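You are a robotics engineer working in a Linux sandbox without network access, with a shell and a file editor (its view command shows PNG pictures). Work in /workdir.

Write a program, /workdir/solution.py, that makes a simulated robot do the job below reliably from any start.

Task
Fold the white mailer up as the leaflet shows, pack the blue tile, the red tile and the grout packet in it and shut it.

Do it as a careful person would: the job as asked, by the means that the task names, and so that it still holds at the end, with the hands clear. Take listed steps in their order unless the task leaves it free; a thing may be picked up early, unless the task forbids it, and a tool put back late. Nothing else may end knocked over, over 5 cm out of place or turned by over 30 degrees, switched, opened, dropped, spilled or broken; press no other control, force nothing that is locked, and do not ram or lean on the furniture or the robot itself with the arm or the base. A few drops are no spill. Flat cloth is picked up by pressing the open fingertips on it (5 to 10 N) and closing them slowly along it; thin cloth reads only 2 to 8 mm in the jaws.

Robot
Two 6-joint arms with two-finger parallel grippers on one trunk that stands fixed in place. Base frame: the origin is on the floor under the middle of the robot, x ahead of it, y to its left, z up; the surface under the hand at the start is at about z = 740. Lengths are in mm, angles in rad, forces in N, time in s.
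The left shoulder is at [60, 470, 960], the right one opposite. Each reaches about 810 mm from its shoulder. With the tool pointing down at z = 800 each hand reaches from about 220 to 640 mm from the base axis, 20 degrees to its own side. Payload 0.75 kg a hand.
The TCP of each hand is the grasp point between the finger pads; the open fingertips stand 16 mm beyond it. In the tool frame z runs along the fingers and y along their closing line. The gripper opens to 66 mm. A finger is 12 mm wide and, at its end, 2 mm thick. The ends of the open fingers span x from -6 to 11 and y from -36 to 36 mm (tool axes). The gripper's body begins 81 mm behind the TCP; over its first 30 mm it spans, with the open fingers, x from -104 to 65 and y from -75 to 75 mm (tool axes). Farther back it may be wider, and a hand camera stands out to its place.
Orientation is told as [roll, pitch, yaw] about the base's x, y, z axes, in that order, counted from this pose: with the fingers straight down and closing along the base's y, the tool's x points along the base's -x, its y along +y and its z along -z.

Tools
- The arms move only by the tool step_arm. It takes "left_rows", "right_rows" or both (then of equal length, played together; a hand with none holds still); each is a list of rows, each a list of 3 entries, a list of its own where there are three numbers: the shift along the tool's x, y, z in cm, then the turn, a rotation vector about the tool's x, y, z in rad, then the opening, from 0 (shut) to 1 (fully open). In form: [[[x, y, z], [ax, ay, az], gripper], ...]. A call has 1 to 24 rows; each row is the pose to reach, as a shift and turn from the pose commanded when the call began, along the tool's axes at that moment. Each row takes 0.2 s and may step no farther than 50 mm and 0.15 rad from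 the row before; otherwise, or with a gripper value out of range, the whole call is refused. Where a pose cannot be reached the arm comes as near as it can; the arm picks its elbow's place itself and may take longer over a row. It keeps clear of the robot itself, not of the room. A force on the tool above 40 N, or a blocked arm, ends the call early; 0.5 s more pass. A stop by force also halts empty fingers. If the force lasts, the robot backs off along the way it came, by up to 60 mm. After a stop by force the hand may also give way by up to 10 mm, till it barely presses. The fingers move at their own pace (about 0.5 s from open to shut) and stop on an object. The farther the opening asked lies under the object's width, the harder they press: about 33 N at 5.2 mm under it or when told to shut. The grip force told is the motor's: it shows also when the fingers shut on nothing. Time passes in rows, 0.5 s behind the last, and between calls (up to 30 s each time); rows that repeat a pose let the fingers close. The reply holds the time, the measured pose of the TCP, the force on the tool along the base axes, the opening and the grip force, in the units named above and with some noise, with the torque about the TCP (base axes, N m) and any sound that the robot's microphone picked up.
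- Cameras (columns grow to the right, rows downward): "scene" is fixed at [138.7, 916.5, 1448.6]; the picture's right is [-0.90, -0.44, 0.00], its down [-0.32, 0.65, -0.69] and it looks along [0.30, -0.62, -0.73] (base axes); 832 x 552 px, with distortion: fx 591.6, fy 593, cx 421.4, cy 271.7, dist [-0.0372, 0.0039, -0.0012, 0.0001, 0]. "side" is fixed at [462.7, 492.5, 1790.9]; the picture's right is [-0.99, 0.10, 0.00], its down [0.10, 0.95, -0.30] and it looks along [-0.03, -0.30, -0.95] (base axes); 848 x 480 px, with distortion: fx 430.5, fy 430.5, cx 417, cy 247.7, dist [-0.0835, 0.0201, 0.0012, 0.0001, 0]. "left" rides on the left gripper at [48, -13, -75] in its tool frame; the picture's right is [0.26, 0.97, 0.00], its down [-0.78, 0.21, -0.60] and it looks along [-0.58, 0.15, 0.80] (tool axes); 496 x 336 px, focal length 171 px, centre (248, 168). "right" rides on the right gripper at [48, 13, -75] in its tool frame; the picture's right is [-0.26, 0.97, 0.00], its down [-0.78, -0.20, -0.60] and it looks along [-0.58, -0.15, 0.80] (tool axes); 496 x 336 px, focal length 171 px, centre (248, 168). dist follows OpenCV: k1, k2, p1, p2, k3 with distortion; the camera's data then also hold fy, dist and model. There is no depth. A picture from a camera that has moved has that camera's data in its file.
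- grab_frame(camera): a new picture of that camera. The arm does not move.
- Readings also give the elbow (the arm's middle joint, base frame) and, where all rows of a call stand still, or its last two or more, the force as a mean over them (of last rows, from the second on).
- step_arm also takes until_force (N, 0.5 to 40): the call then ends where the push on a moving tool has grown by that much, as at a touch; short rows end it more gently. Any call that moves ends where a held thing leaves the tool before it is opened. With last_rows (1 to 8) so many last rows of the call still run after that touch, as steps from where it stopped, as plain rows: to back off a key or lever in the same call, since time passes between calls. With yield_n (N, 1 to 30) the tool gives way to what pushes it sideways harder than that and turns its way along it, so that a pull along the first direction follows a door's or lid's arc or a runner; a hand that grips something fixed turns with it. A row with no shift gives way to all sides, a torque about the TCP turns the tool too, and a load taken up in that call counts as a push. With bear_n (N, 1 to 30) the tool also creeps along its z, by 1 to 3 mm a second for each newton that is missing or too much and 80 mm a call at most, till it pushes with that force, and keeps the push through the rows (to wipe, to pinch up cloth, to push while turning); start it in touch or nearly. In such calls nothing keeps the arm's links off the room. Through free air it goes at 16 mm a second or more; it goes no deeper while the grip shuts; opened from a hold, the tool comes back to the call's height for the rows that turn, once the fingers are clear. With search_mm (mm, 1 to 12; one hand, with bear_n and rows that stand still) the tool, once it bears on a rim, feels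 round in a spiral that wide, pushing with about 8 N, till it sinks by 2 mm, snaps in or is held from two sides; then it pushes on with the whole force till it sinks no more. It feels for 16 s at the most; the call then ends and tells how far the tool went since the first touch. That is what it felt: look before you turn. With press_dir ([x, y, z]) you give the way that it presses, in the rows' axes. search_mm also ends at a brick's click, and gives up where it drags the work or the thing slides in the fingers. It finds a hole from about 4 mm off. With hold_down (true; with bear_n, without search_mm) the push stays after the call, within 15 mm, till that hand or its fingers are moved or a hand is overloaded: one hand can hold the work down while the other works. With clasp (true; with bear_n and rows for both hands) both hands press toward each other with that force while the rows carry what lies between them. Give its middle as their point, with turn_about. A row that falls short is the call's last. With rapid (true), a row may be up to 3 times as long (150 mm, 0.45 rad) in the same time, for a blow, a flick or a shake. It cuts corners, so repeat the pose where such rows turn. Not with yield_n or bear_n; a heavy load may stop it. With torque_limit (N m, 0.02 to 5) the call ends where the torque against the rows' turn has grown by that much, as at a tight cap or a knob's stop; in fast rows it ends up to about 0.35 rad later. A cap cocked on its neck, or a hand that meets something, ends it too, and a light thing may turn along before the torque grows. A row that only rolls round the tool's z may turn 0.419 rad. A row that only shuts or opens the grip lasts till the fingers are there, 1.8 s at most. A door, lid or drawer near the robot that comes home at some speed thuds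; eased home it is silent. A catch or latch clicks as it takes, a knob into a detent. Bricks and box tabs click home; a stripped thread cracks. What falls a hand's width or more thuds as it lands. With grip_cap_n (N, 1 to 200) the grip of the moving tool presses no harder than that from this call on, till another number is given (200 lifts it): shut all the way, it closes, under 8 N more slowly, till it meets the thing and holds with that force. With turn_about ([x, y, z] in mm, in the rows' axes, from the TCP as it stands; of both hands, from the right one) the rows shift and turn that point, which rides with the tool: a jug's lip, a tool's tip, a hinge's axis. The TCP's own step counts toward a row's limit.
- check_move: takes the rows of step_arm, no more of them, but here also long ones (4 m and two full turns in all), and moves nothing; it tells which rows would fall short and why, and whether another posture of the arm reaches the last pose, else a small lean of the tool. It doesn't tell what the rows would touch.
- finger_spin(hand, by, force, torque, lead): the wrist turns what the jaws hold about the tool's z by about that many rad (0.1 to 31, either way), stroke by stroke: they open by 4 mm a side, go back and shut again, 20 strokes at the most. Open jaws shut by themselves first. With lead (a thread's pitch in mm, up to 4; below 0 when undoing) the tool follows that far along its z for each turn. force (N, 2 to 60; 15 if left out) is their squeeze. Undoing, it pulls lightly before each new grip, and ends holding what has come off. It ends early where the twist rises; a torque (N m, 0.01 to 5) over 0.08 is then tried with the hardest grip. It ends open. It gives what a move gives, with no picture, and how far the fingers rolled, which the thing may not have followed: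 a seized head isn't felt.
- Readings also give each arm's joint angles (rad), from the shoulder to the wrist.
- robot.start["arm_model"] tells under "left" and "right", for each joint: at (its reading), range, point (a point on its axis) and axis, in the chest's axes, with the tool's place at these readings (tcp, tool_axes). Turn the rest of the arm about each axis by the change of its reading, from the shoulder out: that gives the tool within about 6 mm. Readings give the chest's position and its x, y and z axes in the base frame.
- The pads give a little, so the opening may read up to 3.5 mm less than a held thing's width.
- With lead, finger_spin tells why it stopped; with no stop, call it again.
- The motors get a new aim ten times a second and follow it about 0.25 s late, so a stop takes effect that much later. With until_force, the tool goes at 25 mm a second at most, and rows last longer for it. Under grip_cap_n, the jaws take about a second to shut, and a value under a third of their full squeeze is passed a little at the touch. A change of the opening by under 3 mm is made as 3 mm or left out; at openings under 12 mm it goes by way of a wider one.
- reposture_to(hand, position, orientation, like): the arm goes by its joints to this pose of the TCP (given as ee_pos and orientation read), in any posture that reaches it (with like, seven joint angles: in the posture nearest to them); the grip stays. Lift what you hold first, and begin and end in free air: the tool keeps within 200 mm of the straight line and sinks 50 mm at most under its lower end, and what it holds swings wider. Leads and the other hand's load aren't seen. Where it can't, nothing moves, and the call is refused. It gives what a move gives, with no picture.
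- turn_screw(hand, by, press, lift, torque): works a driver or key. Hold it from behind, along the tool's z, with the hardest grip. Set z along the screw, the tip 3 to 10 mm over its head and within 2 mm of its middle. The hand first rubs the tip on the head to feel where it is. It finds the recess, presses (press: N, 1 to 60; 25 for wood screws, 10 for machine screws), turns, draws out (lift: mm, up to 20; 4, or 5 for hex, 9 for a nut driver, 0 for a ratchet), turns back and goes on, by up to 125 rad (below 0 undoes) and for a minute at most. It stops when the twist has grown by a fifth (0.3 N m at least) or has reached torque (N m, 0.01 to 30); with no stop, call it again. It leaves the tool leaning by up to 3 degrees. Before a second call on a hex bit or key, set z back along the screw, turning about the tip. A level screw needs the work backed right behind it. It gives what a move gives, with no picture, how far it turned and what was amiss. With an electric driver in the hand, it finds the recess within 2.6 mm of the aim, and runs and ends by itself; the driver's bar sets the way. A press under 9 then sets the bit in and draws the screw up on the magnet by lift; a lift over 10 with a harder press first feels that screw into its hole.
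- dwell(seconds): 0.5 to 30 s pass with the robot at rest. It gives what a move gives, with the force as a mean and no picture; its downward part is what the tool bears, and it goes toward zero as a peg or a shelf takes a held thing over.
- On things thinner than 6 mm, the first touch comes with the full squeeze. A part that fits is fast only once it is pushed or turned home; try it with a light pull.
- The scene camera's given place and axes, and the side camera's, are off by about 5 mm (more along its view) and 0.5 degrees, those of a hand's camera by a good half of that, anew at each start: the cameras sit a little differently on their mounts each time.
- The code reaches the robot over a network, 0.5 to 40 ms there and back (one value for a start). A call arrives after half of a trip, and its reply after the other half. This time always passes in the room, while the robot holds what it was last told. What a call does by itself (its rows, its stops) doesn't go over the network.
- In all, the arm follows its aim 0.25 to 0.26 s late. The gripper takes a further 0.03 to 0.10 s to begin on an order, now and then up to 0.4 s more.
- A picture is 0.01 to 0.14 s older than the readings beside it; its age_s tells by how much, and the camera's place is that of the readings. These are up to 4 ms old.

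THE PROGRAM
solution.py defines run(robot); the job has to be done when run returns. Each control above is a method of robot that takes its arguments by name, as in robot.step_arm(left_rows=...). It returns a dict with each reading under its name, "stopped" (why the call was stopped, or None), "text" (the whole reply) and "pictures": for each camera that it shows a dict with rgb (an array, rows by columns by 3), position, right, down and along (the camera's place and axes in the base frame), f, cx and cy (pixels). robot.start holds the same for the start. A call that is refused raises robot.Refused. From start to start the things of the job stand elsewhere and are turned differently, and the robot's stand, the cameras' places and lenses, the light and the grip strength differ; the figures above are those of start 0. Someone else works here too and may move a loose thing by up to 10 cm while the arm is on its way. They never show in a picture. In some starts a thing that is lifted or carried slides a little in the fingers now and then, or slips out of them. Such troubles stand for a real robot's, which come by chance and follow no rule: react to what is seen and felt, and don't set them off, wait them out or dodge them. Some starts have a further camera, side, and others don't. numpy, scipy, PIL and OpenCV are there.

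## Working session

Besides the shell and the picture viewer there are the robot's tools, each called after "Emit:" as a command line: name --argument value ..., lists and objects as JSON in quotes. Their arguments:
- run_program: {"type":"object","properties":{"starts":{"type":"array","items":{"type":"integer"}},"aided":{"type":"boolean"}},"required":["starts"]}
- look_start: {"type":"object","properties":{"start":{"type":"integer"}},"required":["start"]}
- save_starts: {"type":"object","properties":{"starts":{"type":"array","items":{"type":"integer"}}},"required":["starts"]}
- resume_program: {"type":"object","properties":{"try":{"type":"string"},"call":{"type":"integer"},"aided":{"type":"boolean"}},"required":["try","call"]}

Start 0 reads:
time_s: 0.0
left_ee_pos: [341.0, 340.2, 1034.1]
left_orientation: [0.007, 0.01, -0.001]
left_wrist_force: [0.0, 0.4, -0.9]
left_ft_torque: [-0.01, -0.03, -0.01]
left_gripper_width: 66.0
left_grasp_force: 0.0
left_joint angles: [0.433, -0.152, 0.0, 1.829, -0.002, 1.477, 0.431]
left_elbow: [72.0, 464.0, 1266.0]
right_ee_pos: [352.4, 2.3, 973.3]
right_orientation: [-0.016, 0.011, 0.004]
right_wrist_force: [0.6, 0.4, 0.1]
right_ft_torque: [-0.04, 0.01, -0.02]
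right_gripper_width: 66.0
right_grasp_force: 0.1
right_joint angles: [1.016, 0.857, 0.0, 0.51, 0.0, 1.796, 1.012]
right_elbow: [200.1, -243.9, 1111.9]
chest position: [-0.1, -0.0, 960.1]
chest axes: [[1.0, 0.0, 0.0], [0.0, 1.0, 0.0], [0.0, 0.0, 1.0]]
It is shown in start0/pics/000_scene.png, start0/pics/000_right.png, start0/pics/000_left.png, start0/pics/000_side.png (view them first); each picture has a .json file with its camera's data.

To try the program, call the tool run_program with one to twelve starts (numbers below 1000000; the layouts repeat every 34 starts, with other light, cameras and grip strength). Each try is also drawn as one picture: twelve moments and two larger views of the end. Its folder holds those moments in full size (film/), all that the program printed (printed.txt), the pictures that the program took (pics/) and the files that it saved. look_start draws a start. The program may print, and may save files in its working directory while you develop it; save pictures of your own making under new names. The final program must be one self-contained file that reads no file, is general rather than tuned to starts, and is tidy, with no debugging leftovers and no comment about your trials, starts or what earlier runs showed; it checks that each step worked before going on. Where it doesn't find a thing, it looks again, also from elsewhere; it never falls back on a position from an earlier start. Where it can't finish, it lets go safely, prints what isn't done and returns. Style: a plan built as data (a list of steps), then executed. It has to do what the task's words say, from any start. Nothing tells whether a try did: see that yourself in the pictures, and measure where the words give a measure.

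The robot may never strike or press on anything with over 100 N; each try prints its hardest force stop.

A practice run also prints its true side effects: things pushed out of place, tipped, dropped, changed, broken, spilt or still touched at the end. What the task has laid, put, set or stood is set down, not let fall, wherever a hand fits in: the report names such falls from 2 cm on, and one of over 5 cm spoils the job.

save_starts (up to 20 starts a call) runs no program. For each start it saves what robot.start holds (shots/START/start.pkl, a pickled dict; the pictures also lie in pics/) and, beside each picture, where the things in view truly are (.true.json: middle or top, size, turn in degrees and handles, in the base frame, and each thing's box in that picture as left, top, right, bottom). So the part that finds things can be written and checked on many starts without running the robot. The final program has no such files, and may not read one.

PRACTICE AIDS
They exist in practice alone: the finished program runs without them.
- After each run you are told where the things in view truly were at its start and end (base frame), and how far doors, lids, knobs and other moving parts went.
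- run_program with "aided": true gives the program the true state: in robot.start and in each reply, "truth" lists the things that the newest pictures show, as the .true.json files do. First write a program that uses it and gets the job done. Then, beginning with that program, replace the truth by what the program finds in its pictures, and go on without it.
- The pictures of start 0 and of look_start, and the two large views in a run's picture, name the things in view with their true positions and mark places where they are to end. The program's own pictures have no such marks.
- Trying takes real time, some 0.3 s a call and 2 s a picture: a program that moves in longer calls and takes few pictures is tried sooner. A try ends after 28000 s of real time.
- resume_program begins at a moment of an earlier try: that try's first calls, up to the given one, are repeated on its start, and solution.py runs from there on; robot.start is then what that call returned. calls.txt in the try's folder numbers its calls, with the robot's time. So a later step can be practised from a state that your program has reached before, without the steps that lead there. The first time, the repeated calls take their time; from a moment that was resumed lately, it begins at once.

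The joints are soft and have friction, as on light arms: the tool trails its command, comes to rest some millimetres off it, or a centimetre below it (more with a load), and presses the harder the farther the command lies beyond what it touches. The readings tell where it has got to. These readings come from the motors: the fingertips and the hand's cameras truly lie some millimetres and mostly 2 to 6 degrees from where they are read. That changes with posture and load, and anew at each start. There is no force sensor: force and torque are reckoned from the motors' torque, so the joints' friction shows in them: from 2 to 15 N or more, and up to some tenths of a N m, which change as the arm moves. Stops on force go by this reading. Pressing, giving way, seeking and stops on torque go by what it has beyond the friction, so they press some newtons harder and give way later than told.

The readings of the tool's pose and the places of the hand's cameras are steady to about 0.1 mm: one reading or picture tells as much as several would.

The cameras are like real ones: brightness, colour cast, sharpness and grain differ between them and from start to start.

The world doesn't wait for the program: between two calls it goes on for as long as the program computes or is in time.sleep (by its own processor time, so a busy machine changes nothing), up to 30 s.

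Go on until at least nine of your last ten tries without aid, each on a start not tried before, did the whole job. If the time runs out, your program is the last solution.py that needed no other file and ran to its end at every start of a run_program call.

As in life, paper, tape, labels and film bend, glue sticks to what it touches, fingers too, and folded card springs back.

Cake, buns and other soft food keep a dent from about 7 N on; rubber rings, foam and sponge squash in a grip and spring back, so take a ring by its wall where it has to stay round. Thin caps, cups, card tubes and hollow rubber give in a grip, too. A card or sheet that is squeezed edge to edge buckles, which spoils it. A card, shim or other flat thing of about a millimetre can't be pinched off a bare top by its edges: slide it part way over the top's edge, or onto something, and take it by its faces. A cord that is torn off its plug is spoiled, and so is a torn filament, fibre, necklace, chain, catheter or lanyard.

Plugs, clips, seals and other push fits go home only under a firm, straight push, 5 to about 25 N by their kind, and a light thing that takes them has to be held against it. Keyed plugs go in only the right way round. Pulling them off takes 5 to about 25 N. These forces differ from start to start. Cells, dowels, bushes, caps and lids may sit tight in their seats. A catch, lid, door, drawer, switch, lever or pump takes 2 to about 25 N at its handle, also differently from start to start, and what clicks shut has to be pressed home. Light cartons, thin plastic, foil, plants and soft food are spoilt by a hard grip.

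```bash
cd /workdir; ls -laR . | head -50; cat start0/pics/*.json; nproc; free -g; python3 --version; pip list 2>/dev/null
```

```text
.:
total 16
drwxr-xr-x  4 agent agent 4096 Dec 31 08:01 .
drwxr-xr-x 22 root  root  4096 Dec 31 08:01 ..
drwxr-xr-x  2 agent agent 4096 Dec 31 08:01 pics
drwxr-xr-x  3 agent agent 4096 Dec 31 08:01 start0

./pics:
total 8
drwxr-xr-x 2 agent agent 4096 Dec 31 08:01 .
drwxr-xr-x 4 agent agent 4096 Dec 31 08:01 ..

./start0:
total 12
drwxr-xr-x 3 agent agent 4096 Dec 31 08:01 .
drwxr-xr-x 4 agent agent 4096 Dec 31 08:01 ..
drwxr-xr-x 2 agent agent 4096 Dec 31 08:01 pics

./start0/pics:
total 1656
drwxr-xr-x 2 agent agent   4096 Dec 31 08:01 .
drwxr-xr-x 3 agent agent   4096 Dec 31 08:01 ..
-rw-r--r-- 1 agent agent    195 Jan  1  1970 000_left.json
-rw-r--r-- 1 agent agent 244299 Jan  1  1970 000_left.png
-rw-r--r-- 1 agent agent    197 Jan  1  1970 000_right.json
-rw-r--r-- 1 agent agent 246184 Jan  1  1970 000_right.png
-rw-r--r-- 1 agent agent    275 Jan  1  1970 000_scene.json
-rw-r--r-- 1 agent agent 574466 Jan  1  1970 000_scene.png
-rw-r--r-- 1 agent agent    273 Jan  1  1970 000_side.json
-rw-r--r-- 1 agent agent 594456 Jan  1  1970 000_side.png
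{"position": [293.9, 326.7, 1108.0], "right": [-0.2539, 0.9672, 0.0074], "down": [0.7827, 0.201, 0.5891], "along": [0.5684, 0.1554, -0.8079], "f": 170.8, "cx": 248.0, "cy": 168.0, "age_s": 0.092}{"position": [305.3, 16.2, 1048.2], "right": [0.2524, 0.9674, -0.0197], "down": [0.7826, -0.1921, 0.5922], "along": [0.5691, -0.1649, -0.8056], "f": 170.8, "cx": 248.0, "cy": 168.0, "age_s": 0.095}{"position": [138.7, 916.5, 1448.6], "right": [-0.8974, -0.4412, 0.0], "down": [-0.321, 0.6531, -0.6859], "along": [0.3026, -0.6155, -0.7277], "f": 591.6, "cx": 421.4, "cy": 271.7, "fy": 593.0, "dist": [-0.0372, 0.0039, -0.0012, 0.0001, 0], "model": "radial", "age_s": 0.105}{"position": [462.7, 492.5, 1790.9], "right": [-0.9948, 0.1016, 0.0], "down": [0.097, 0.9492, -0.2993], "along": [-0.0304, -0.2977, -0.9542], "f": 430.5, "cx": 417.0, "cy": 247.7, "fy": 430.5, "dist": [-0.0835, 0.0201, 0.0012, 0.0001, 0], "model": "radial", "age_s": 0.096}2
               total        used        free      shared  buff/cache   available
Mem:               3           0           3           0           0           3
Swap:              0           0           0
Python 3.13.15
```

View /workdir/start0/pics/000_scene.png

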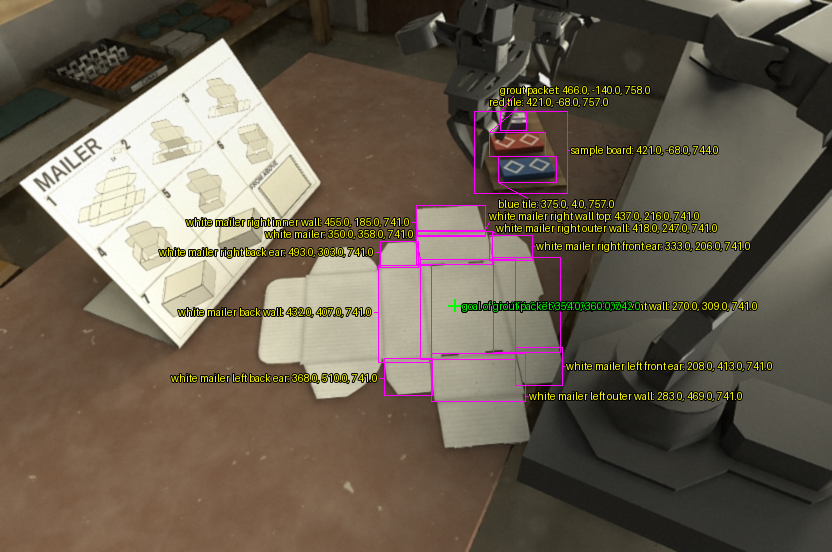

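View /workdir/start0/pics/000_side.png

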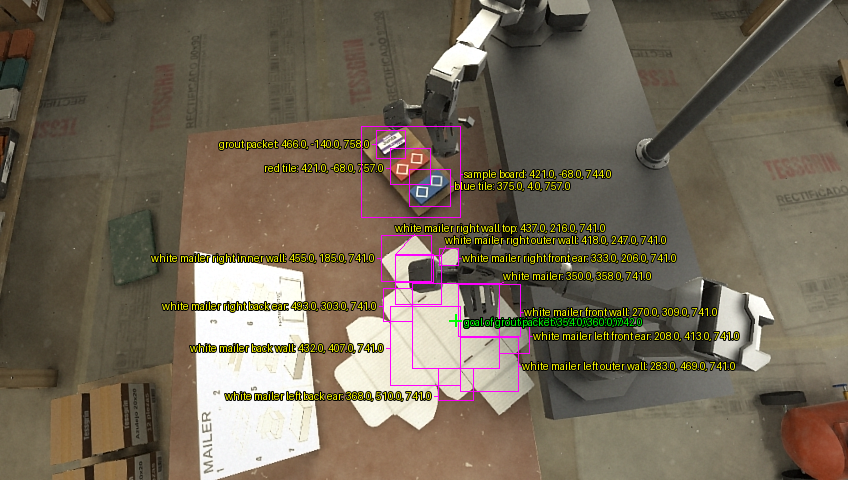

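View /workdir/start0/pics/000_left.png

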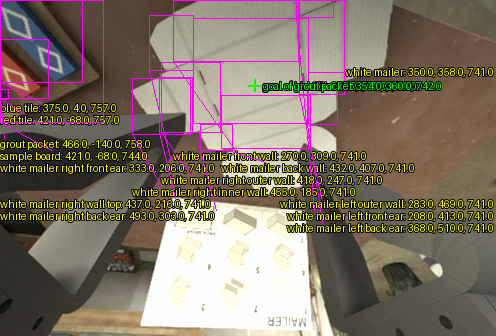

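View /workdir/start0/pics/000_right.png

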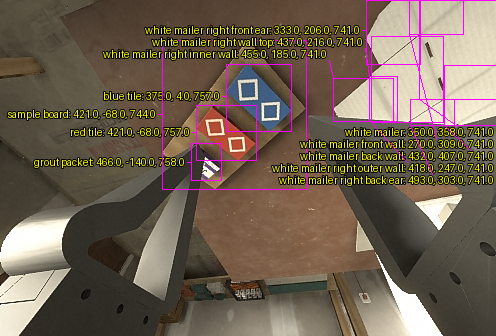

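Emit:
save_starts --starts '[0,1,2,3,4,5,6,7,8,9,10,11,12,13,14,15,16,17,18,19]'

```text
shots/0: start.pkl, pics/000_scene.true.json, pics/000_right.true.json, pics/000_left.true.json, pics/000_side.true.json
shots/1: start.pkl, pics/000_scene.true.json, pics/000_right.true.json, pics/000_left.true.json, pics/000_side.true.json
shots/2: start.pkl, pics/000_scene.true.json, pics/000_right.true.json, pics/000_left.true.json, pics/000_side.true.json
shots/3: start.pkl, pics/000_scene.true.json, pics/000_right.true.json, pics/000_left.true.json, pics/000_side.true.json
shots/4: start.pkl, pics/000_scene.true.json, pics/000_right.true.json, pics/000_left.true.json, pics/000_side.true.json
shots/5: start.pkl, pics/000_scene.true.json, pics/000_right.true.json, pics/000_left.true.json, pics/000_side.true.json
shots/6: start.pkl, pics/000_scene.true.json, pics/000_right.true.json, pics/000_left.true.json, pics/000_side.true.json
shots/7: start.pkl, pics/000_scene.true.json, pics/000_right.true.json, pics/000_left.true.json, pics/000_side.true.json
shots/8: start.pkl, pics/000_scene.true.json, pics/000_right.true.json, pics/000_left.true.json, pics/000_side.true.json
shots/9: start.pkl, pics/000_scene.true.json, pics/000_right.true.json, pics/000_left.true.json, pics/000_side.true.json
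shots/10: start.pkl, pics/000_scene.true.json, pics/000_right.true.json, pics/000_left.true.json, pics/000_side.true.json
shots/11: start.pkl, pics/000_scene.true.json, pics/000_right.true.json, pics/000_left.true.json, pics/000_side.true.json
shots/12: start.pkl, pics/000_scene.true.json, pics/000_right.true.json, pics/000_left.true.json, pics/000_side.true.json
shots/13: start.pkl, pics/000_scene.true.json, pics/000_right.true.json, pics/000_left.true.json, pics/000_side.true.json
shots/14: start.pkl, pics/000_scene.true.json, pics/000_right.true.json, pics/000_left.true.json, pics/000_side.true.json
shots/15: start.pkl, pics/000_scene.true.json, pics/000_right.true.json, pics/000_left.true.json, pics/000_side.true.json
shots/16: start.pkl, pics/000_scene.true.json, pics/000_right.true.json, pics/000_left.true.json, pics/000_side.true.json
shots/17: start.pkl, pics/000_scene.true.json, pics/000_right.true.json, pics/000_left.true.json, pics/000_side.true.json
shots/18: start.pkl, pics/000_scene.true.json, pics/000_right.true.json, pics/000_left.true.json, pics/000_side.true.json
shots/19: start.pkl, pics/000_scene.true.json, pics/000_right.true.json, pics/000_left.true.json, pics/000_side.true.json
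```

Emit:
save_starts --starts '[20,21,22,23,24,25,26,27,28,29,30,31,32,33]'

```text
shots/20: start.pkl, pics/000_scene.true.json, pics/000_right.true.json, pics/000_left.true.json, pics/000_side.true.json
shots/21: start.pkl, pics/000_scene.true.json, pics/000_right.true.json, pics/000_left.true.json, pics/000_side.true.json
shots/22: start.pkl, pics/000_scene.true.json, pics/000_right.true.json, pics/000_left.true.json, pics/000_side.true.json
shots/23: start.pkl, pics/000_scene.true.json, pics/000_right.true.json, pics/000_left.true.json, pics/000_side.true.json
shots/24: start.pkl, pics/000_scene.true.json, pics/000_right.true.json, pics/000_left.true.json, pics/000_side.true.json
shots/25: start.pkl, pics/000_scene.true.json, pics/000_right.true.json, pics/000_left.true.json, pics/000_side.true.json
shots/26: start.pkl, pics/000_scene.true.json, pics/000_right.true.json, pics/000_left.true.json, pics/000_side.true.json
shots/27: start.pkl, pics/000_scene.true.json, pics/000_right.true.json, pics/000_left.true.json, pics/000_side.true.json
shots/28: start.pkl, pics/000_scene.true.json, pics/000_right.true.json, pics/000_left.true.json, pics/000_side.true.json
shots/29: start.pkl, pics/000_scene.true.json, pics/000_right.true.json, pics/000_left.true.json, pics/000_side.true.json
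shots/30: start.pkl, pics/000_scene.true.json, pics/000_right.true.json, pics/000_left.true.json, pics/000_side.true.json
shots/31: start.pkl, pics/000_scene.true.json, pics/000_right.true.json, pics/000_left.true.json, pics/000_side.true.json
shots/32: start.pkl, pics/000_scene.true.json, pics/000_right.true.json, pics/000_left.true.json, pics/000_side.true.json
shots/33: start.pkl, pics/000_scene.true.json, pics/000_right.true.json, pics/000_left.true.json, pics/000_side.true.json
```

```bash
cd /workdir; ls -la shots/0 shots/0/pics; python3 -c "
import pickle,json
d=pickle.load(open('shots/0/start.pkl','rb'))
for k,v in d.items():
    if k=='pictures':
        for c,p in v.items():
            print(c,{a:(b if a!='rgb' else b.shape) for a,b in p.items()})
    else: print(k,':',v)
"; cat shots/0/pics/000_scene.true.json; python3 -c "
import numpy, scipy, cv2, PIL; print(numpy.__version__, scipy.__version__, cv2.__version__, PIL.__version__)
import importlib
for m in ['matplotlib','mujoco','sklearn','torch','numba','skimage']:
    try: importlib.import_module(m); print(m,'ok')
    except Exception as e: print(m,'no')
"; which gcc g++ cc
```

```text
shots/0:
total 3532
drwxr-xr-x  3 agent agent    4096 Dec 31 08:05 .
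drwxr-xr-x 36 agent agent    4096 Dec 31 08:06 ..
drwxr-xr-x  2 agent agent    4096 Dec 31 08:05 pics
-rw-r--r--  1 agent agent 3604116 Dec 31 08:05 start.pkl

shots/0/pics:
total 1628
drwxr-xr-x 2 agent agent   4096 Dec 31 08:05 .
drwxr-xr-x 3 agent agent   4096 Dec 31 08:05 ..
-rw-r--r-- 1 agent agent    195 Jan  1  1970 000_left.json
-rw-r--r-- 1 agent agent 228124 Jan  1  1970 000_left.png
-rw-r--r-- 1 agent agent   3316 Jan  1  1970 000_left.true.json
-rw-r--r-- 1 agent agent    197 Jan  1  1970 000_right.json
-rw-r--r-- 1 agent agent 234305 Jan  1  1970 000_right.png
-rw-r--r-- 1 agent agent   3251 Jan  1  1970 000_right.true.json
-rw-r--r-- 1 agent agent    275 Jan  1  1970 000_scene.json
-rw-r--r-- 1 agent agent 564986 Jan  1  1970 000_scene.png
-rw-r--r-- 1 agent agent   3354 Jan  1  1970 000_scene.true.json
-rw-r--r-- 1 agent agent    273 Jan  1  1970 000_side.json
-rw-r--r-- 1 agent agent 593592 Jan  1  1970 000_side.png
-rw-r--r-- 1 agent agent   3354 Jan  1  1970 000_side.true.json
stopped : None
text : time_s: 0.0
left_ee_pos: [341.0, 340.2, 1034.1]
left_orientation: [0.007, 0.01, -0.001]
left_wrist_force: [0.0, 0.4, -0.9]
left_ft_torque: [-0.01, -0.03, -0.01]
left_gripper_width: 66.0
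left_grasp_force: 0.0
left_joint angles: [0.433, -0.152, 0.0, 1.829, -0.002, 1.477, 0.431]
left_elbow: [72.0, 464.0, 1266.0]
right_ee_pos: [352.4, 2.3, 973.3]
right_orientation: [-0.016, 0.011, 0.004]
right_wrist_force: [0.6, 0.4, 0.1]
right_ft_torque: [-0.04, 0.01, -0.02]
right_gripper_width: 66.0
right_grasp_force: 0.1
right_joint angles: [1.016, 0.857, 0.0, 0.51, 0.0, 1.796, 1.012]
right_elbow: [200.1, -243.9, 1111.9]
chest position: [-0.1, -0.0, 960.1]
chest axes: [[1.0, 0.0, 0.0], [0.0, 1.0, 0.0], [0.0, 0.0, 1.0]]
time_s : 0.0
left_ee_pos : [341.0, 340.2, 1034.1]
left_orientation : [0.007, 0.01, -0.001]
left_wrist_force : [0.0, 0.4, -0.9]
left_ft_torque : [-0.01, -0.03, -0.01]
left_gripper_width : 66.0
left_grasp_force : 0.0
left_joint angles : [0.433, -0.152, 0.0, 1.829, -0.002, 1.477, 0.431]
left_elbow : [72.0, 464.0, 1266.0]
right_ee_pos : [352.4, 2.3, 973.3]
right_orientation : [-0.016, 0.011, 0.004]
right_wrist_force : [0.6, 0.4, 0.1]
right_ft_torque : [-0.04, 0.01, -0.02]
right_gripper_width : 66.0
right_grasp_force : 0.1
right_joint angles : [1.016, 0.857, 0.0, 0.51, 0.0, 1.796, 1.012]
right_elbow : [200.1, -243.9, 1111.9]
chest position : [-0.1, -0.0, 960.1]
chest axes : [[1.0, 0.0, 0.0], [0.0, 1.0, 0.0], [0.0, 0.0, 1.0]]
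scene {'position': array([ 138.7,  916.5, 1448.6]), 'right': array([-0.8974, -0.4412,  0.    ]), 'down': array([-0.321 ,  0.6531, -0.6859]), 'along': array([ 0.3026, -0.6155, -0.7277]), 'f': 591.6, 'cx': 421.4, 'cy': 271.7, 'fy': 593.0, 'dist': array([-0.0372,  0.0039, -0.0012,  0.0001,  0.    ]), 'model': 'radial', 'age_s': 0.105, 'rgb': (552, 832, 3)}
right {'position': array([ 305.3,   16.2, 1048.2]), 'right': array([ 0.2524,  0.9674, -0.0197]), 'down': array([ 0.7826, -0.1921,  0.5922]), 'along': array([ 0.5691, -0.1649, -0.8056]), 'f': 170.8, 'cx': 248.0, 'cy': 168.0, 'age_s': 0.095, 'rgb': (336, 496, 3)}
left {'position': array([ 293.9,  326.7, 1108. ]), 'right': array([-0.2539,  0.9672,  0.0074]), 'down': array([0.7827, 0.201 , 0.5891]), 'along': array([ 0.5684,  0.1554, -0.8079]), 'f': 170.8, 'cx': 248.0, 'cy': 168.0, 'age_s': 0.092, 'rgb': (336, 496, 3)}
side {'position': array([ 462.7,  492.5, 1790.9]), 'right': array([-0.9948,  0.1016,  0.    ]), 'down': array([ 0.097 ,  0.9492, -0.2993]), 'along': array([-0.0304, -0.2977, -0.9542]), 'f': 430.5, 'cx': 417.0, 'cy': 247.7, 'fy': 430.5, 'dist': array([-0.0835,  0.0201,  0.0012,  0.0001,  0.    ]), 'model': 'radial', 'age_s': 0.096, 'rgb': (480, 848, 3)}
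arm_model : {'left': {'at': [0.43337, -0.15149, 0.0, 1.82893, -0.00105, 1.47672, 0.43092], 'range': [[-3.05433, 3.05433], [-1.81514, 1.22173], [0.0, 0.0], [0.03491, 3.10669], [-3.05433, 3.05433], [-1.8326, 2.19911], [-3.05433, 3.05433]], 'point': [[60.0, 470.0, -48.0], [60.0, 470.0, 0.0], [60.0, 470.0, 0.0], [72.3, 464.3, 305.6], [252.8, 380.8, 284.3], [343.1, 339.0, 273.6], [341.9, 339.7, 168.9]], 'axis': [[0.0, 0.0, -1.0], [0.42, 0.9075, 0.0], [0.0, 0.0, 0.0], [0.42, 0.9075, 0.0], [-0.9024, 0.4176, 0.1064], [0.4201, 0.9075, 0.0011], [0.011, -0.0063, 0.9999]], 'slides': [False, False, False, False, False, False, False], 'tcp': [340.9, 340.3, 73.9], 'tool_axes': [[-0.9999, 0.0018, 0.0102], [0.0018, 1.0, 0.0063], [-0.0102, 0.0063, -0.9999]]}, 'right': {'at': [1.01665, 0.85626, 0.0, 0.50894, 0.00017, 1.79594, 1.01194], 'range': [[-3.05433, 3.05433], [-1.81514, 1.22173], [0.0, 0.0], [0.03491, 3.10669], [-3.05433, 3.05433], [-1.8326, 2.19911], [-3.05433, 3.05433]], 'point': [[60.0, -470.0, -48.1], [60.0, -470.0, 0.0], [60.0, -470.0, 0.0], [199.8, -244.1, 151.6], [302.8, -77.6, 192.5], [354.3, 5.6, 212.9], [353.2, 3.9, 108.2]], 'axis': [[0.0, 0.0, 1.0], [-0.8503, 0.5262, 0.0], [0.0, 0.0, 0.0], [-0.8503, 0.5262, 0.0], [0.5151, 0.8324, 0.2043], [-0.8504, 0.5262, 0.0002], [-0.0104, -0.0163, -0.9998]], 'slides': [False, False, False, False, False, False, False], 'tcp': [352.3, 2.3, 13.2], 'tool_axes': [[-0.9999, -0.0038, 0.0096], [-0.004, 0.9999, -0.0163], [-0.0096, -0.0163, -0.9998]]}}
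{"time_s": 0.0, "things": [{"name": "white mailer", "centre": [350.0, 358.0, 741.0], "size": [191.0, 122.0, 2.0], "yaw": -59.0, "tilt": 0, "foot_top_z": [740.0, 742.0], "box": [420, 259, 515, 359]}, {"name": "blue tile", "centre": [375.0, 4.0, 757.0], "size": [100.0, 50.0, 16.0], "yaw": -146.0, "tilt": 0, "foot_top_z": [749.0, 765.0], "box": [498, 156, 556, 182]}, {"name": "white mailer inside", "top": [354.0, 360.0, 742.0], "size": [152.0, 96.0], "yaw": -59.0}, {"name": "red tile", "centre": [421.0, -68.0, 757.0], "size": [100.0, 50.0, 16.0], "yaw": -146.0, "tilt": 0, "foot_top_z": [749.0, 765.0], "box": [489, 132, 545, 156]}, {"name": "grout packet", "centre": [466.0, -140.0, 758.0], "size": [70.0, 45.0, 18.0], "yaw": -151.0, "tilt": 0, "foot_top_z": [749.0, 767.0], "box": [500, 111, 526, 130]}, {"name": "sample board", "centre": [421.0, -68.0, 744.0], "size": [140.0, 260.0, 9.0], "yaw": -148.0, "tilt": 0, "foot_top_z": [740.0, 749.0], "box": [474, 111, 567, 193]}, {"name": "white mailer front wall", "centre": [270.0, 309.0, 741.0], "moves": "turns", "axis": [-0.52, 0.85, 0.0], "pivot": [298.0, 326.0, 741.0], "now": 0.0, "shut_open": [90.0, 0.0], "box": [493, 257, 560, 352]}, {"name": "white mailer back wall", "centre": [432.0, 407.0, 741.0], "moves": "turns", "axis": [0.52, -0.85, 0.0], "pivot": [403.0, 390.0, 741.0], "now": -0.0, "shut_open": [90.0, 0.0], "box": [378, 265, 431, 362]}, {"name": "white mailer right front ear", "centre": [333.0, 206.0, 741.0], "handles": [[348.0, 190.0, 741.0]], "moves": "turns", "axis": [-0.85, -0.52, 0.0], "pivot": [317.0, 229.0, 741.0], "now": -0.0, "shut_open": [90.0, 0.0], "box": [489, 235, 532, 260]}, {"name": "white mailer right outer wall", "centre": [418.0, 247.0, 741.0], "moves": "turns", "axis": [-0.85, -0.52, 0.0], "pivot":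 [400.0, 276.0, 741.0], "now": 0.0, "shut_open": [90.0, 0.0], "box": [416, 231, 492, 264]}, {"name": "white mailer right inner wall", "centre": [455.0, 185.0, 741.0], "handles": [[469.0, 163.0, 741.0]], "moves": "turns", "axis": [-0.85, -0.52, 0.0], "pivot": [438.0, 214.0, 741.0], "now": 0.0, "shut_open": [90.0, 0.0], "box": [416, 205, 485, 235]}, {"name": "white mailer left outer wall", "centre": [283.0, 469.0, 741.0], "moves": "turns", "axis": [0.85, 0.52, 0.0], "pivot": [301.0, 440.0, 741.0], "now": -0.0, "shut_open": [90.0, 0.0], "box": [431, 353, 525, 401]}, {"name": "white mailer left front ear", "centre": [208.0, 413.0, 741.0], "handles": [[200.0, 433.0, 741.0]], "moves": "turns", "axis": [0.85, 0.52, 0.0], "pivot": [220.0, 388.0, 741.0], "now": -0.0, "shut_open": [90.0, 0.0], "box": [515, 347, 562, 385]}, {"name": "white mailer right wall top", "centre": [437.0, 216.0, 741.0], "moves": "turns", "axis": [-0.85, -0.52, 0.0], "pivot": [435.0, 218.0, 741.0], "now": 0.0, "shut_open": [90.0, 0.0], "box": [417, 230, 485, 236]}, {"name": "white mailer right back ear", "centre": [493.0, 303.0, 741.0], "handles": [[501.0, 283.0, 741.0]], "moves": "turns", "axis": [-0.85, -0.52, 0.0], "pivot": [481.0, 328.0, 741.0], "now": 0.0, "shut_open": [90.0, 0.0], "box": [380, 241, 418, 267]}, {"name": "white mailer left back ear", "centre": [368.0, 510.0, 741.0], "handles": [[353.0, 526.0, 741.0]], "moves": "turns", "axis": [0.85, 0.52, 0.0], "pivot": [384.0, 488.0, 741.0], "now": 0.0, "shut_open": [90.0, 0.0], "box": [384, 358, 432, 395]}]}2.3.5 1.16.1 4.12.0 12.3.0
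matplotlib no
mujoco ok
sklearn no
torch no
numba no
skimage nowhich: no gcc in (/usr/local/sbin:/usr/local/bin:/usr/sbin:/usr/bin:/sbin:/bin)
which: no g++ in (/usr/local/sbin:/usr/local/bin:/usr/sbin:/usr/bin:/sbin:/bin)
which: no cc in (/usr/local/sbin:/usr/local/bin:/usr/sbin:/usr/bin:/sbin:/bin)
```

View /workdir/shots/0/pics/000_scene.png

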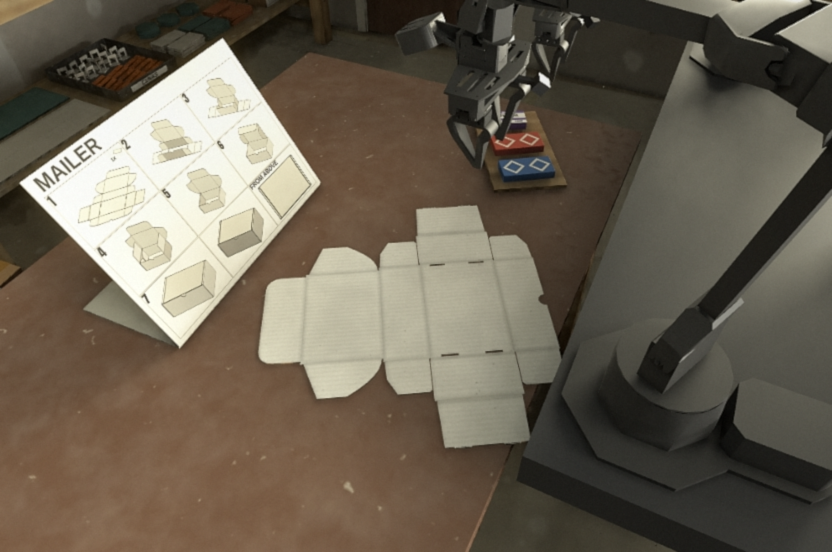

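```bash
cd /workdir; mkdir -p dev view; cat > dev/survey.py <<'E'
import pickle,json,glob,numpy as np,cv2
ims=[]
for s in range(34):
    d=pickle.load(open(f'shots/{s}/start.pkl','rb'))
    th={}
    for f in glob.glob(f'shots/{s}/pics/*.true.json'):
        for t in json.load(open(f))['things']: th[t['name']]=t
    m=th['white mailer']
    print(s,'side' in d['pictures'],m['centre'],m['size'],m['yaw'],'|',[ (th[n]['centre'],th[n]['yaw']) for n in ['blue tile','red tile','grout packet'] if n in th], [n for n in th if 'mailer' not in n and n not in ('blue tile','red tile','grout packet','sample board')])
    print('     L',d['left_ee_pos'],'R',d['right_ee_pos'],d['chest position'],d['arm_model']['left']['point'][1],d['pictures']['scene']['position'],d['pictures']['scene']['f'],d['pictures']['scene']['rgb'].shape,d['pictures']['left']['f'],d['pictures']['left']['rgb'].shape)
    im=cv2.resize(d['pictures']['scene']['rgb'],(499,331),interpolation=cv2.INTER_AREA)[:,:,::-1].copy()
    cv2.putText(im,str(s),(5,25),0,0.9,(0,255,255),2)
    ims.append(im)
ims+= [ims[0]*0]*2
for k in range(3):
    cv2.imwrite(f'view/survey{k}.png',np.vstack([np.hstack(ims[k*12+r*4:k*12+r*4+4]) for r in range(3)]))
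E
python3 dev/survey.py; python3 -c "
import cv2
im=cv2.imread('/workdir/shots/0/pics/000_scene.png')
import numpy as np
src=np.float32([[21,183],[223,39],[321,184],[180,347]])
dst=np.float32([[0,0],[1400,0],[1400,1100],[0,1100]])
cv2.imwrite('/workdir/view/leaf.png',cv2.warpPerspective(im,cv2.getPerspectiveTransform(src,dst),(1400,1100),flags=cv2.INTER_CUBIC))
"; python3 -c "import mujoco; print(mujoco.__version__)"
```

```text
0 True [350.0, 358.0, 741.0] [191.0, 122.0, 2.0] -59.0 | [([375.0, 4.0, 757.0], -146.0), ([421.0, -68.0, 757.0], -146.0), ([466.0, -140.0, 758.0], -151.0)] []
     L [341.0, 340.2, 1034.1] R [352.4, 2.3, 973.3] [-0.1, -0.0, 960.1] [60.0, 470.0, 0.0] [ 138.7  916.5 1448.6] 591.6 (552, 832, 3) 170.8 (336, 496, 3)
1 True [390.0, 321.0, 741.0] [191.0, 122.0, 2.0] -90.0 | [([459.0, 5.0, 757.0], -127.0), ([525.0, -48.0, 757.0], -127.0), ([591.0, -101.0, 758.0], -132.0)] []
     L [386.5, 292.7, 1049.8] R [284.7, -42.9, 1058.6] [-0.0, -0.1, 960.0] [60.0, 470.0, 0.0] [ 143.1  809.5 1449.2] 558.6 (552, 832, 3) 170.8 (336, 496, 3)
2 True [321.0, 255.0, 741.0] [191.0, 122.0, 2.0] -92.0 | [([444.0, -240.0, 757.0], -1.0), ([449.0, -155.0, 757.0], -1.0), ([454.0, -70.0, 758.0], -7.0)] []
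     L [363.3, 263.1, 1042.6] R [437.2, -740.5, 932.0] [0.0, 0.2, 960.0] [60.0, 470.0, 0.0] [  367.3 -1057.6  2024.9] 716.4 (552, 832, 3) 170.8 (336, 496, 3)
3 True [294.0, 215.0, 741.0] [191.0, 122.0, 2.0] -119.0 | [([532.0, -102.0, 757.0], 156.0), ([494.0, -178.0, 757.0], 156.0), ([456.0, -255.0, 758.0], 151.0)] []
     L [330.3, 123.7, 985.9] R [375.5, -180.3, 966.7] [-0.1, 0.1, 960.1] [60.0, 470.0, 0.0] [ -195.8 -1038.3  1979.1] 716.4 (552, 832, 3) 170.8 (336, 496, 3)
4 True [347.0, 235.0, 741.0] [191.0, 122.0, 2.0] -98.0 | [([442.0, -256.0, 757.0], 15.0), ([423.0, -173.0, 757.0], 15.0), ([404.0, -91.0, 758.0], 10.0)] []
     L [322.2, 143.8, 1052.7] R [331.0, -121.3, 1032.6] [-0.0, -0.1, 959.8] [60.0, 470.0, 0.0] [ 379.4  764.5 1544.1] 635.1 (552, 832, 3) 170.8 (336, 496, 3)
5 True [388.0, 224.0, 741.0] [191.0, 122.0, 2.0] -92.0 | [([483.0, -228.0, 757.0], -29.0), ([528.0, -156.0, 757.0], -29.0), ([572.0, -84.0, 758.0], -34.0)] []
     L [318.2, 153.4, 1021.8] R [388.8, -148.2, 967.6] [0.1, -0.0, 959.9] [60.0, 470.0, 0.0] [ 423.8  820.3 1387.8] 557.8 (552, 832, 3) 170.8 (336, 496, 3)
6 True [353.0, 398.0, 741.0] [191.0, 122.0, 2.0] -99.0 | [([483.0, -64.0, 757.0], -35.0), ([534.0, 4.0, 757.0], -35.0), ([584.0, 72.0, 758.0], -40.0)] []
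     L [432.3, 393.8, 1013.2] R [352.1, -24.3, 1021.0] [-0.0, 0.1, 960.0] [60.0, 470.0, 0.0] [ 139.3 -272.7 1571. ] 596.2 (552, 832, 3) 170.8 (336, 496, 3)
7 True [353.0, 249.0, 741.0] [191.0, 122.0, 2.0] -73.0 | [([385.0, -144.0, 757.0], -102.0), ([467.0, -164.0, 757.0], -102.0), ([550.0, -185.0, 758.0], -107.0)] []
     L [374.3, 183.0, 993.2] R [326.3, -134.1, 1060.9] [-0.2, 0.1, 960.1] [60.0, 470.0, 0.0] [ 188.6 -947.1 1502.3] 716.4 (552, 832, 3) 170.8 (336, 496, 3)
8 True [386.0, 381.0, 741.0] [191.0, 122.0, 2.0] -102.0 | [([535.0, 88.0, 757.0], 175.0), ([524.0, 4.0, 757.0], 175.0), ([514.0, -80.0, 758.0], 170.0)] []
     L [368.8, 378.6, 1071.4] R [288.0, -14.8, 1016.0] [-0.0, 0.1, 959.8] [60.0, 470.0, 0.0] [ -92.2 1012.3 1706.9] 716.4 (552, 832, 3) 170.8 (336, 496, 3)
9 True [407.0, 283.0, 741.0] [191.0, 122.0, 2.0] -77.0 | [([534.0, -186.0, 757.0], 71.0), ([454.0, -156.0, 757.0], 71.0), ([375.0, -126.0, 758.0], 66.0)] []
     L [344.7, 235.6, 1062.5] R [345.3, -66.8, 978.1] [-0.0, 0.1, 960.0] [60.0, 470.0, 0.0] [ 481.8  811.6 1517.5] 514.6 (552, 832, 3) 170.8 (336, 496, 3)
10 True [378.0, 314.0, 741.0] [191.0, 122.0, 2.0] -69.0 | [([502.0, -40.0, 757.0], 83.0), ([418.0, -27.0, 757.0], 83.0), ([335.0, -13.0, 758.0], 78.0)] []
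     L [412.1, 422.2, 968.1] R [391.0, -611.8, 934.8] [-0.1, -0.1, 959.9] [60.0, 470.0, 0.0] [ 252.8  753.1 1646.4] 452.8 (552, 832, 3) 170.8 (336, 496, 3)
11 True [293.0, 261.0, 741.0] [191.0, 122.0, 2.0] -84.0 | [([442.0, -162.0, 757.0], 53.0), ([376.0, -109.0, 757.0], 53.0), ([310.0, -56.0, 758.0], 48.0)] []
     L [450.6, 346.4, 994.6] R [286.4, -35.1, 1039.8] [-0.1, 0.1, 960.0] [60.0, 470.0, 0.0] [ -19.1 -232.1 1609. ] 640.2 (552, 832, 3) 170.8 (336, 496, 3)
12 True [373.0, 329.0, 741.0] [191.0, 122.0, 2.0] -92.0 | [([476.0, 3.0, 757.0], 140.0), ([419.0, -60.0, 757.0], 140.0), ([361.0, -123.0, 758.0], 135.0)] []
     L [470.6, 364.8, 970.5] R [288.2, -2.6, 1010.1] [0.2, 0.1, 960.0] [60.0, 470.0, 0.0] [ 281.2  868.5 1500.3] 555.7 (552, 832, 3) 170.8 (336, 496, 3)
13 True [366.0, 317.0, 741.0] [191.0, 122.0, 2.0] -58.0 | [([605.0, -189.0, 757.0], 49.0), ([543.0, -131.0, 757.0], 49.0), ([480.0, -74.0, 758.0], 44.0)] []
     L [358.8, 213.9, 1033.2] R [285.7, -35.8, 1051.8] [-0.2, 0.0, 959.9] [60.0, 470.0, 0.0] [ 269.5  829.2 1569.7] 486.8 (552, 832, 3) 170.8 (336, 496, 3)
14 True [372.0, 258.0, 741.0] [191.0, 122.0, 2.0] -103.0 | [([470.0, -43.0, 757.0], 172.0), ([456.0, -127.0, 757.0], 172.0), ([442.0, -211.0, 758.0], 167.0)] []
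     L [353.2, 222.3, 1068.2] R [345.9, -63.8, 979.2] [-0.1, -0.0, 960.0] [60.0, 470.0, 0.0] [-340.8 -567.7 2253.3] 716.4 (552, 832, 3) 170.8 (336, 496, 3)
15 True [339.0, 361.0, 741.0] [191.0, 122.0, 2.0] -125.0 | [([596.0, 39.0, 757.0], 126.0), ([525.0, -9.0, 757.0], 126.0), ([455.0, -57.0, 758.0], 121.0)] []
     L [343.1, 327.3, 1032.3] R [349.7, -37.7, 983.4] [0.1, -0.1, 960.0] [60.0, 470.0, 0.0] [-240.1 1376.2 1858.9] 716.4 (552, 832, 3) 170.8 (336, 496, 3)
16 True [448.0, 349.0, 741.0] [191.0, 122.0, 2.0] -77.0 | [([400.0, 31.0, 757.0], 176.0), ([391.0, -54.0, 757.0], 176.0), ([383.0, -138.0, 758.0], 171.0)] []
     L [375.0, 325.7, 998.8] R [284.8, -43.8, 1072.8] [-0.1, 0.1, 960.1] [60.0, 470.0, 0.0] [  82.1  928.2 1361.8] 611.1 (552, 832, 3) 170.8 (336, 496, 3)
17 True [381.0, 207.0, 741.0] [191.0, 122.0, 2.0] -56.0 | [([520.0, -135.0, 757.0], 67.0), ([443.0, -99.0, 757.0], 67.0), ([366.0, -63.0, 758.0], 62.0)] []
     L [350.5, 226.8, 1011.5] R [341.6, -85.1, 969.7] [-0.0, 0.1, 960.1] [60.0, 470.0, 0.0] [  90.  -350.7 1595.5] 670.8 (552, 832, 3) 170.8 (336, 496, 3)
18 True [367.0, 382.0, 741.0] [191.0, 122.0, 2.0] -113.0 | [([343.0, 82.0, 757.0], -162.0), ([366.0, 1.0, 757.0], -162.0), ([390.0, -81.0, 758.0], -167.0)] []
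     L [311.8, 381.8, 1050.3] R [288.0, 11.6, 982.3] [0.0, -0.1, 960.1] [60.0, 470.0, 0.0] [ -86.5 1058.4 1769.8] 716.4 (552, 832, 3) 170.8 (336, 496, 3)
19 True [453.0, 278.0, 741.0] [191.0, 122.0, 2.0] -54.0 | [([387.0, -181.0, 757.0], -82.0), ([472.0, -173.0, 757.0], -82.0), ([556.0, -164.0, 758.0], -87.0)] []
     L [373.5, 185.6, 974.4] R [344.6, -70.8, 1018.2] [-0.1, -0.0, 960.3] [60.0, 470.0, 0.0] [-110.   837.3 1823.6] 703.6 (552, 832, 3) 170.8 (336, 496, 3)
20 True [400.0, 218.0, 741.0] [191.0, 122.0, 2.0] -62.0 | [([470.0, -253.0, 757.0], -61.0), ([545.0, -214.0, 757.0], -61.0), ([621.0, -175.0, 758.0], -66.0)] []
     L [335.0, 111.2, 1049.7] R [371.0, -190.4, 1018.4] [0.1, 0.1, 960.0] [60.0, 470.0, 0.0] [-111.2 -588.8 1832.5] 716.4 (552, 832, 3) 170.8 (336, 496, 3)
21 True [341.0, 223.0, 741.0] [191.0, 122.0, 2.0] -127.0 | [([502.0, -246.0, 757.0], -14.0), ([525.0, -164.0, 757.0], -14.0), ([548.0, -83.0, 758.0], -19.0)] []
     L [365.1, 202.3, 1025.4] R [338.2, -98.8, 1010.1] [0.1, 0.0, 960.0] [60.0, 470.0, 0.0] [  69.1 -606.9 1857.6] 716.4 (552, 832, 3) 170.8 (336, 496, 3)
22 True [335.0, 269.0, 741.0] [191.0, 122.0, 2.0] -62.0 | [([506.0, -31.0, 757.0], 97.0), ([421.0, -38.0, 757.0], 97.0), ([337.0, -45.0, 758.0], 92.0)] []
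     L [362.6, 329.9, 996.4] R [350.3, -36.3, 983.0] [-0.0, 0.0, 960.0] [60.0, 470.0, 0.0] [   6.5  837.5 1418.7] 709.6 (552, 832, 3) 170.8 (336, 496, 3)
23 True [338.0, 276.0, 741.0] [191.0, 122.0, 2.0] -72.0 | [([501.0, -22.0, 757.0], 168.0), ([480.0, -104.0, 757.0], 168.0), ([460.0, -187.0, 758.0], 163.0)] []
     L [458.0, 349.8, 993.2] R [286.6, -34.0, 1063.1] [0.1, -0.1, 960.1] [60.0, 470.0, 0.0] [ 210.   684.5 1620.3] 473.2 (552, 832, 3) 170.8 (336, 496, 3)
24 True [377.0, 331.0, 741.0] [191.0, 122.0, 2.0] -60.0 | [([551.0, -97.0, 757.0], 75.0), ([470.0, -72.0, 757.0], 75.0), ([389.0, -47.0, 758.0], 70.0)] []
     L [378.1, 352.3, 993.3] R [345.6, -68.9, 1018.6] [0.1, 0.2, 960.0] [60.0, 470.0, 0.0] [  56.6 1164.  1647.3] 709.8 (552, 832, 3) 170.8 (336, 496, 3)
25 True [303.0, 216.0, 741.0] [191.0, 122.0, 2.0] -123.0 | [([360.0, -114.0, 757.0], -131.0), ([422.0, -173.0, 757.0], -131.0), ([484.0, -231.0, 758.0], -136.0)] []
     L [362.0, 208.3, 1045.3] R [334.5, -109.5, 992.3] [0.1, 0.0, 960.1] [60.0, 470.0, 0.0] [ 285.9  884.8 1369.1] 584.0 (552, 832, 3) 170.8 (336, 496, 3)
26 True [383.0, 390.0, 741.0] [191.0, 122.0, 2.0] -58.0 | [([418.0, -134.0, 757.0], 0.0), ([420.0, -49.0, 757.0], 0.0), ([422.0, 36.0, 758.0], -5.0)] []
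     L [335.3, 321.1, 1068.6] R [287.4, -26.6, 1069.5] [0.0, 0.1, 960.0] [60.0, 470.0, 0.0] [ 155.8 -250.6 1678.5] 495.0 (552, 832, 3) 170.8 (336, 496, 3)
27 True [323.0, 251.0, 741.0] [191.0, 122.0, 2.0] -85.0 | [([422.0, -109.0, 757.0], -128.0), ([487.0, -163.0, 757.0], -128.0), ([552.0, -218.0, 758.0], -133.0)] []
     L [430.9, 261.4, 1016.2] R [334.0, -112.9, 1037.4] [-0.0, -0.0, 959.8] [60.0, 470.0, 0.0] [ 145.8  786.9 1472.5] 492.5 (552, 832, 3) 170.8 (336, 496, 3)
28 True [334.0, 290.0, 741.0] [191.0, 122.0, 2.0] -88.0 | [([521.0, -64.0, 757.0], 117.0), ([444.0, -100.0, 757.0], 117.0), ([366.0, -135.0, 758.0], 112.0)] []
     L [348.6, 229.6, 1059.0] R [341.7, -85.3, 977.9] [0.0, -0.0, 960.0] [60.0, 470.0, 0.0] [ -43.9 -128.1 1585. ] 584.2 (552, 832, 3) 170.8 (336, 496, 3)
29 True [328.0, 202.0, 741.0] [191.0, 122.0, 2.0] -94.0 | [([567.0, -191.0, 757.0], 59.0), ([496.0, -144.0, 757.0], 59.0), ([425.0, -98.0, 758.0], 54.0)] []
     L [413.3, 226.3, 1002.9] R [276.7, -81.5, 1057.9] [-0.1, -0.0, 959.8] [60.0, 470.0, 0.0] [ 230.2 -664.  1402.4] 716.4 (552, 832, 3) 170.8 (336, 496, 3)
30 True [357.0, 188.0, 741.0] [191.0, 122.0, 2.0] -62.0 | [([426.0, -144.0, 757.0], -153.0), ([461.0, -221.0, 757.0], -153.0), ([497.0, -298.0, 758.0], -158.0)] []
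     L [324.9, 138.1, 1025.5] R [325.2, -136.2, 1046.5] [0.0, -0.1, 959.9] [60.0, 470.0, 0.0] [ 382.3  736.  1533.1] 513.0 (552, 832, 3) 170.8 (336, 496, 3)
31 True [334.0, 155.0, 741.0] [191.0, 122.0, 2.0] -123.0 | [([629.0, -143.0, 758.0], 62.0), ([556.0, -100.0, 759.0], 62.0), ([482.0, -57.0, 760.0], 57.0)] []
     L [322.5, 144.4, 1012.9] R [376.3, -177.7, 972.0] [-0.0, 0.1, 960.0] [60.0, 470.0, 0.0] [ 288.6  826.  1369.8] 620.5 (552, 832, 3) 170.8 (336, 496, 3)
32 True [385.0, 296.0, 741.0] [191.0, 122.0, 2.0] -96.0 | [([348.0, -29.0, 757.0], -162.0), ([372.0, -111.0, 757.0], -162.0), ([395.0, -192.0, 758.0], -167.0)] []
     L [400.2, 271.3, 1003.3] R [349.0, -50.6, 1014.3] [0.0, -0.1, 960.0] [60.0, 470.0, 0.0] [ -39.4 1453.  1952.4] 716.4 (552, 832, 3) 170.8 (336, 496, 3)
33 True [385.0, 282.0, 741.0] [191.0, 122.0, 2.0] -58.0 | [([364.0, -165.0, 757.0], -49.0), ([429.0, -111.0, 757.0], -49.0), ([495.0, -57.0, 758.0], -54.0)] []
     L [380.9, 278.4, 1038.7] R [348.5, -48.7, 998.2] [0.1, -0.2, 960.0] [60.0, 470.0, 0.0] [  11.4 1157.6 1589.5] 716.4 (552, 832, 3) 170.8 (336, 496, 3)
3.10.0
```

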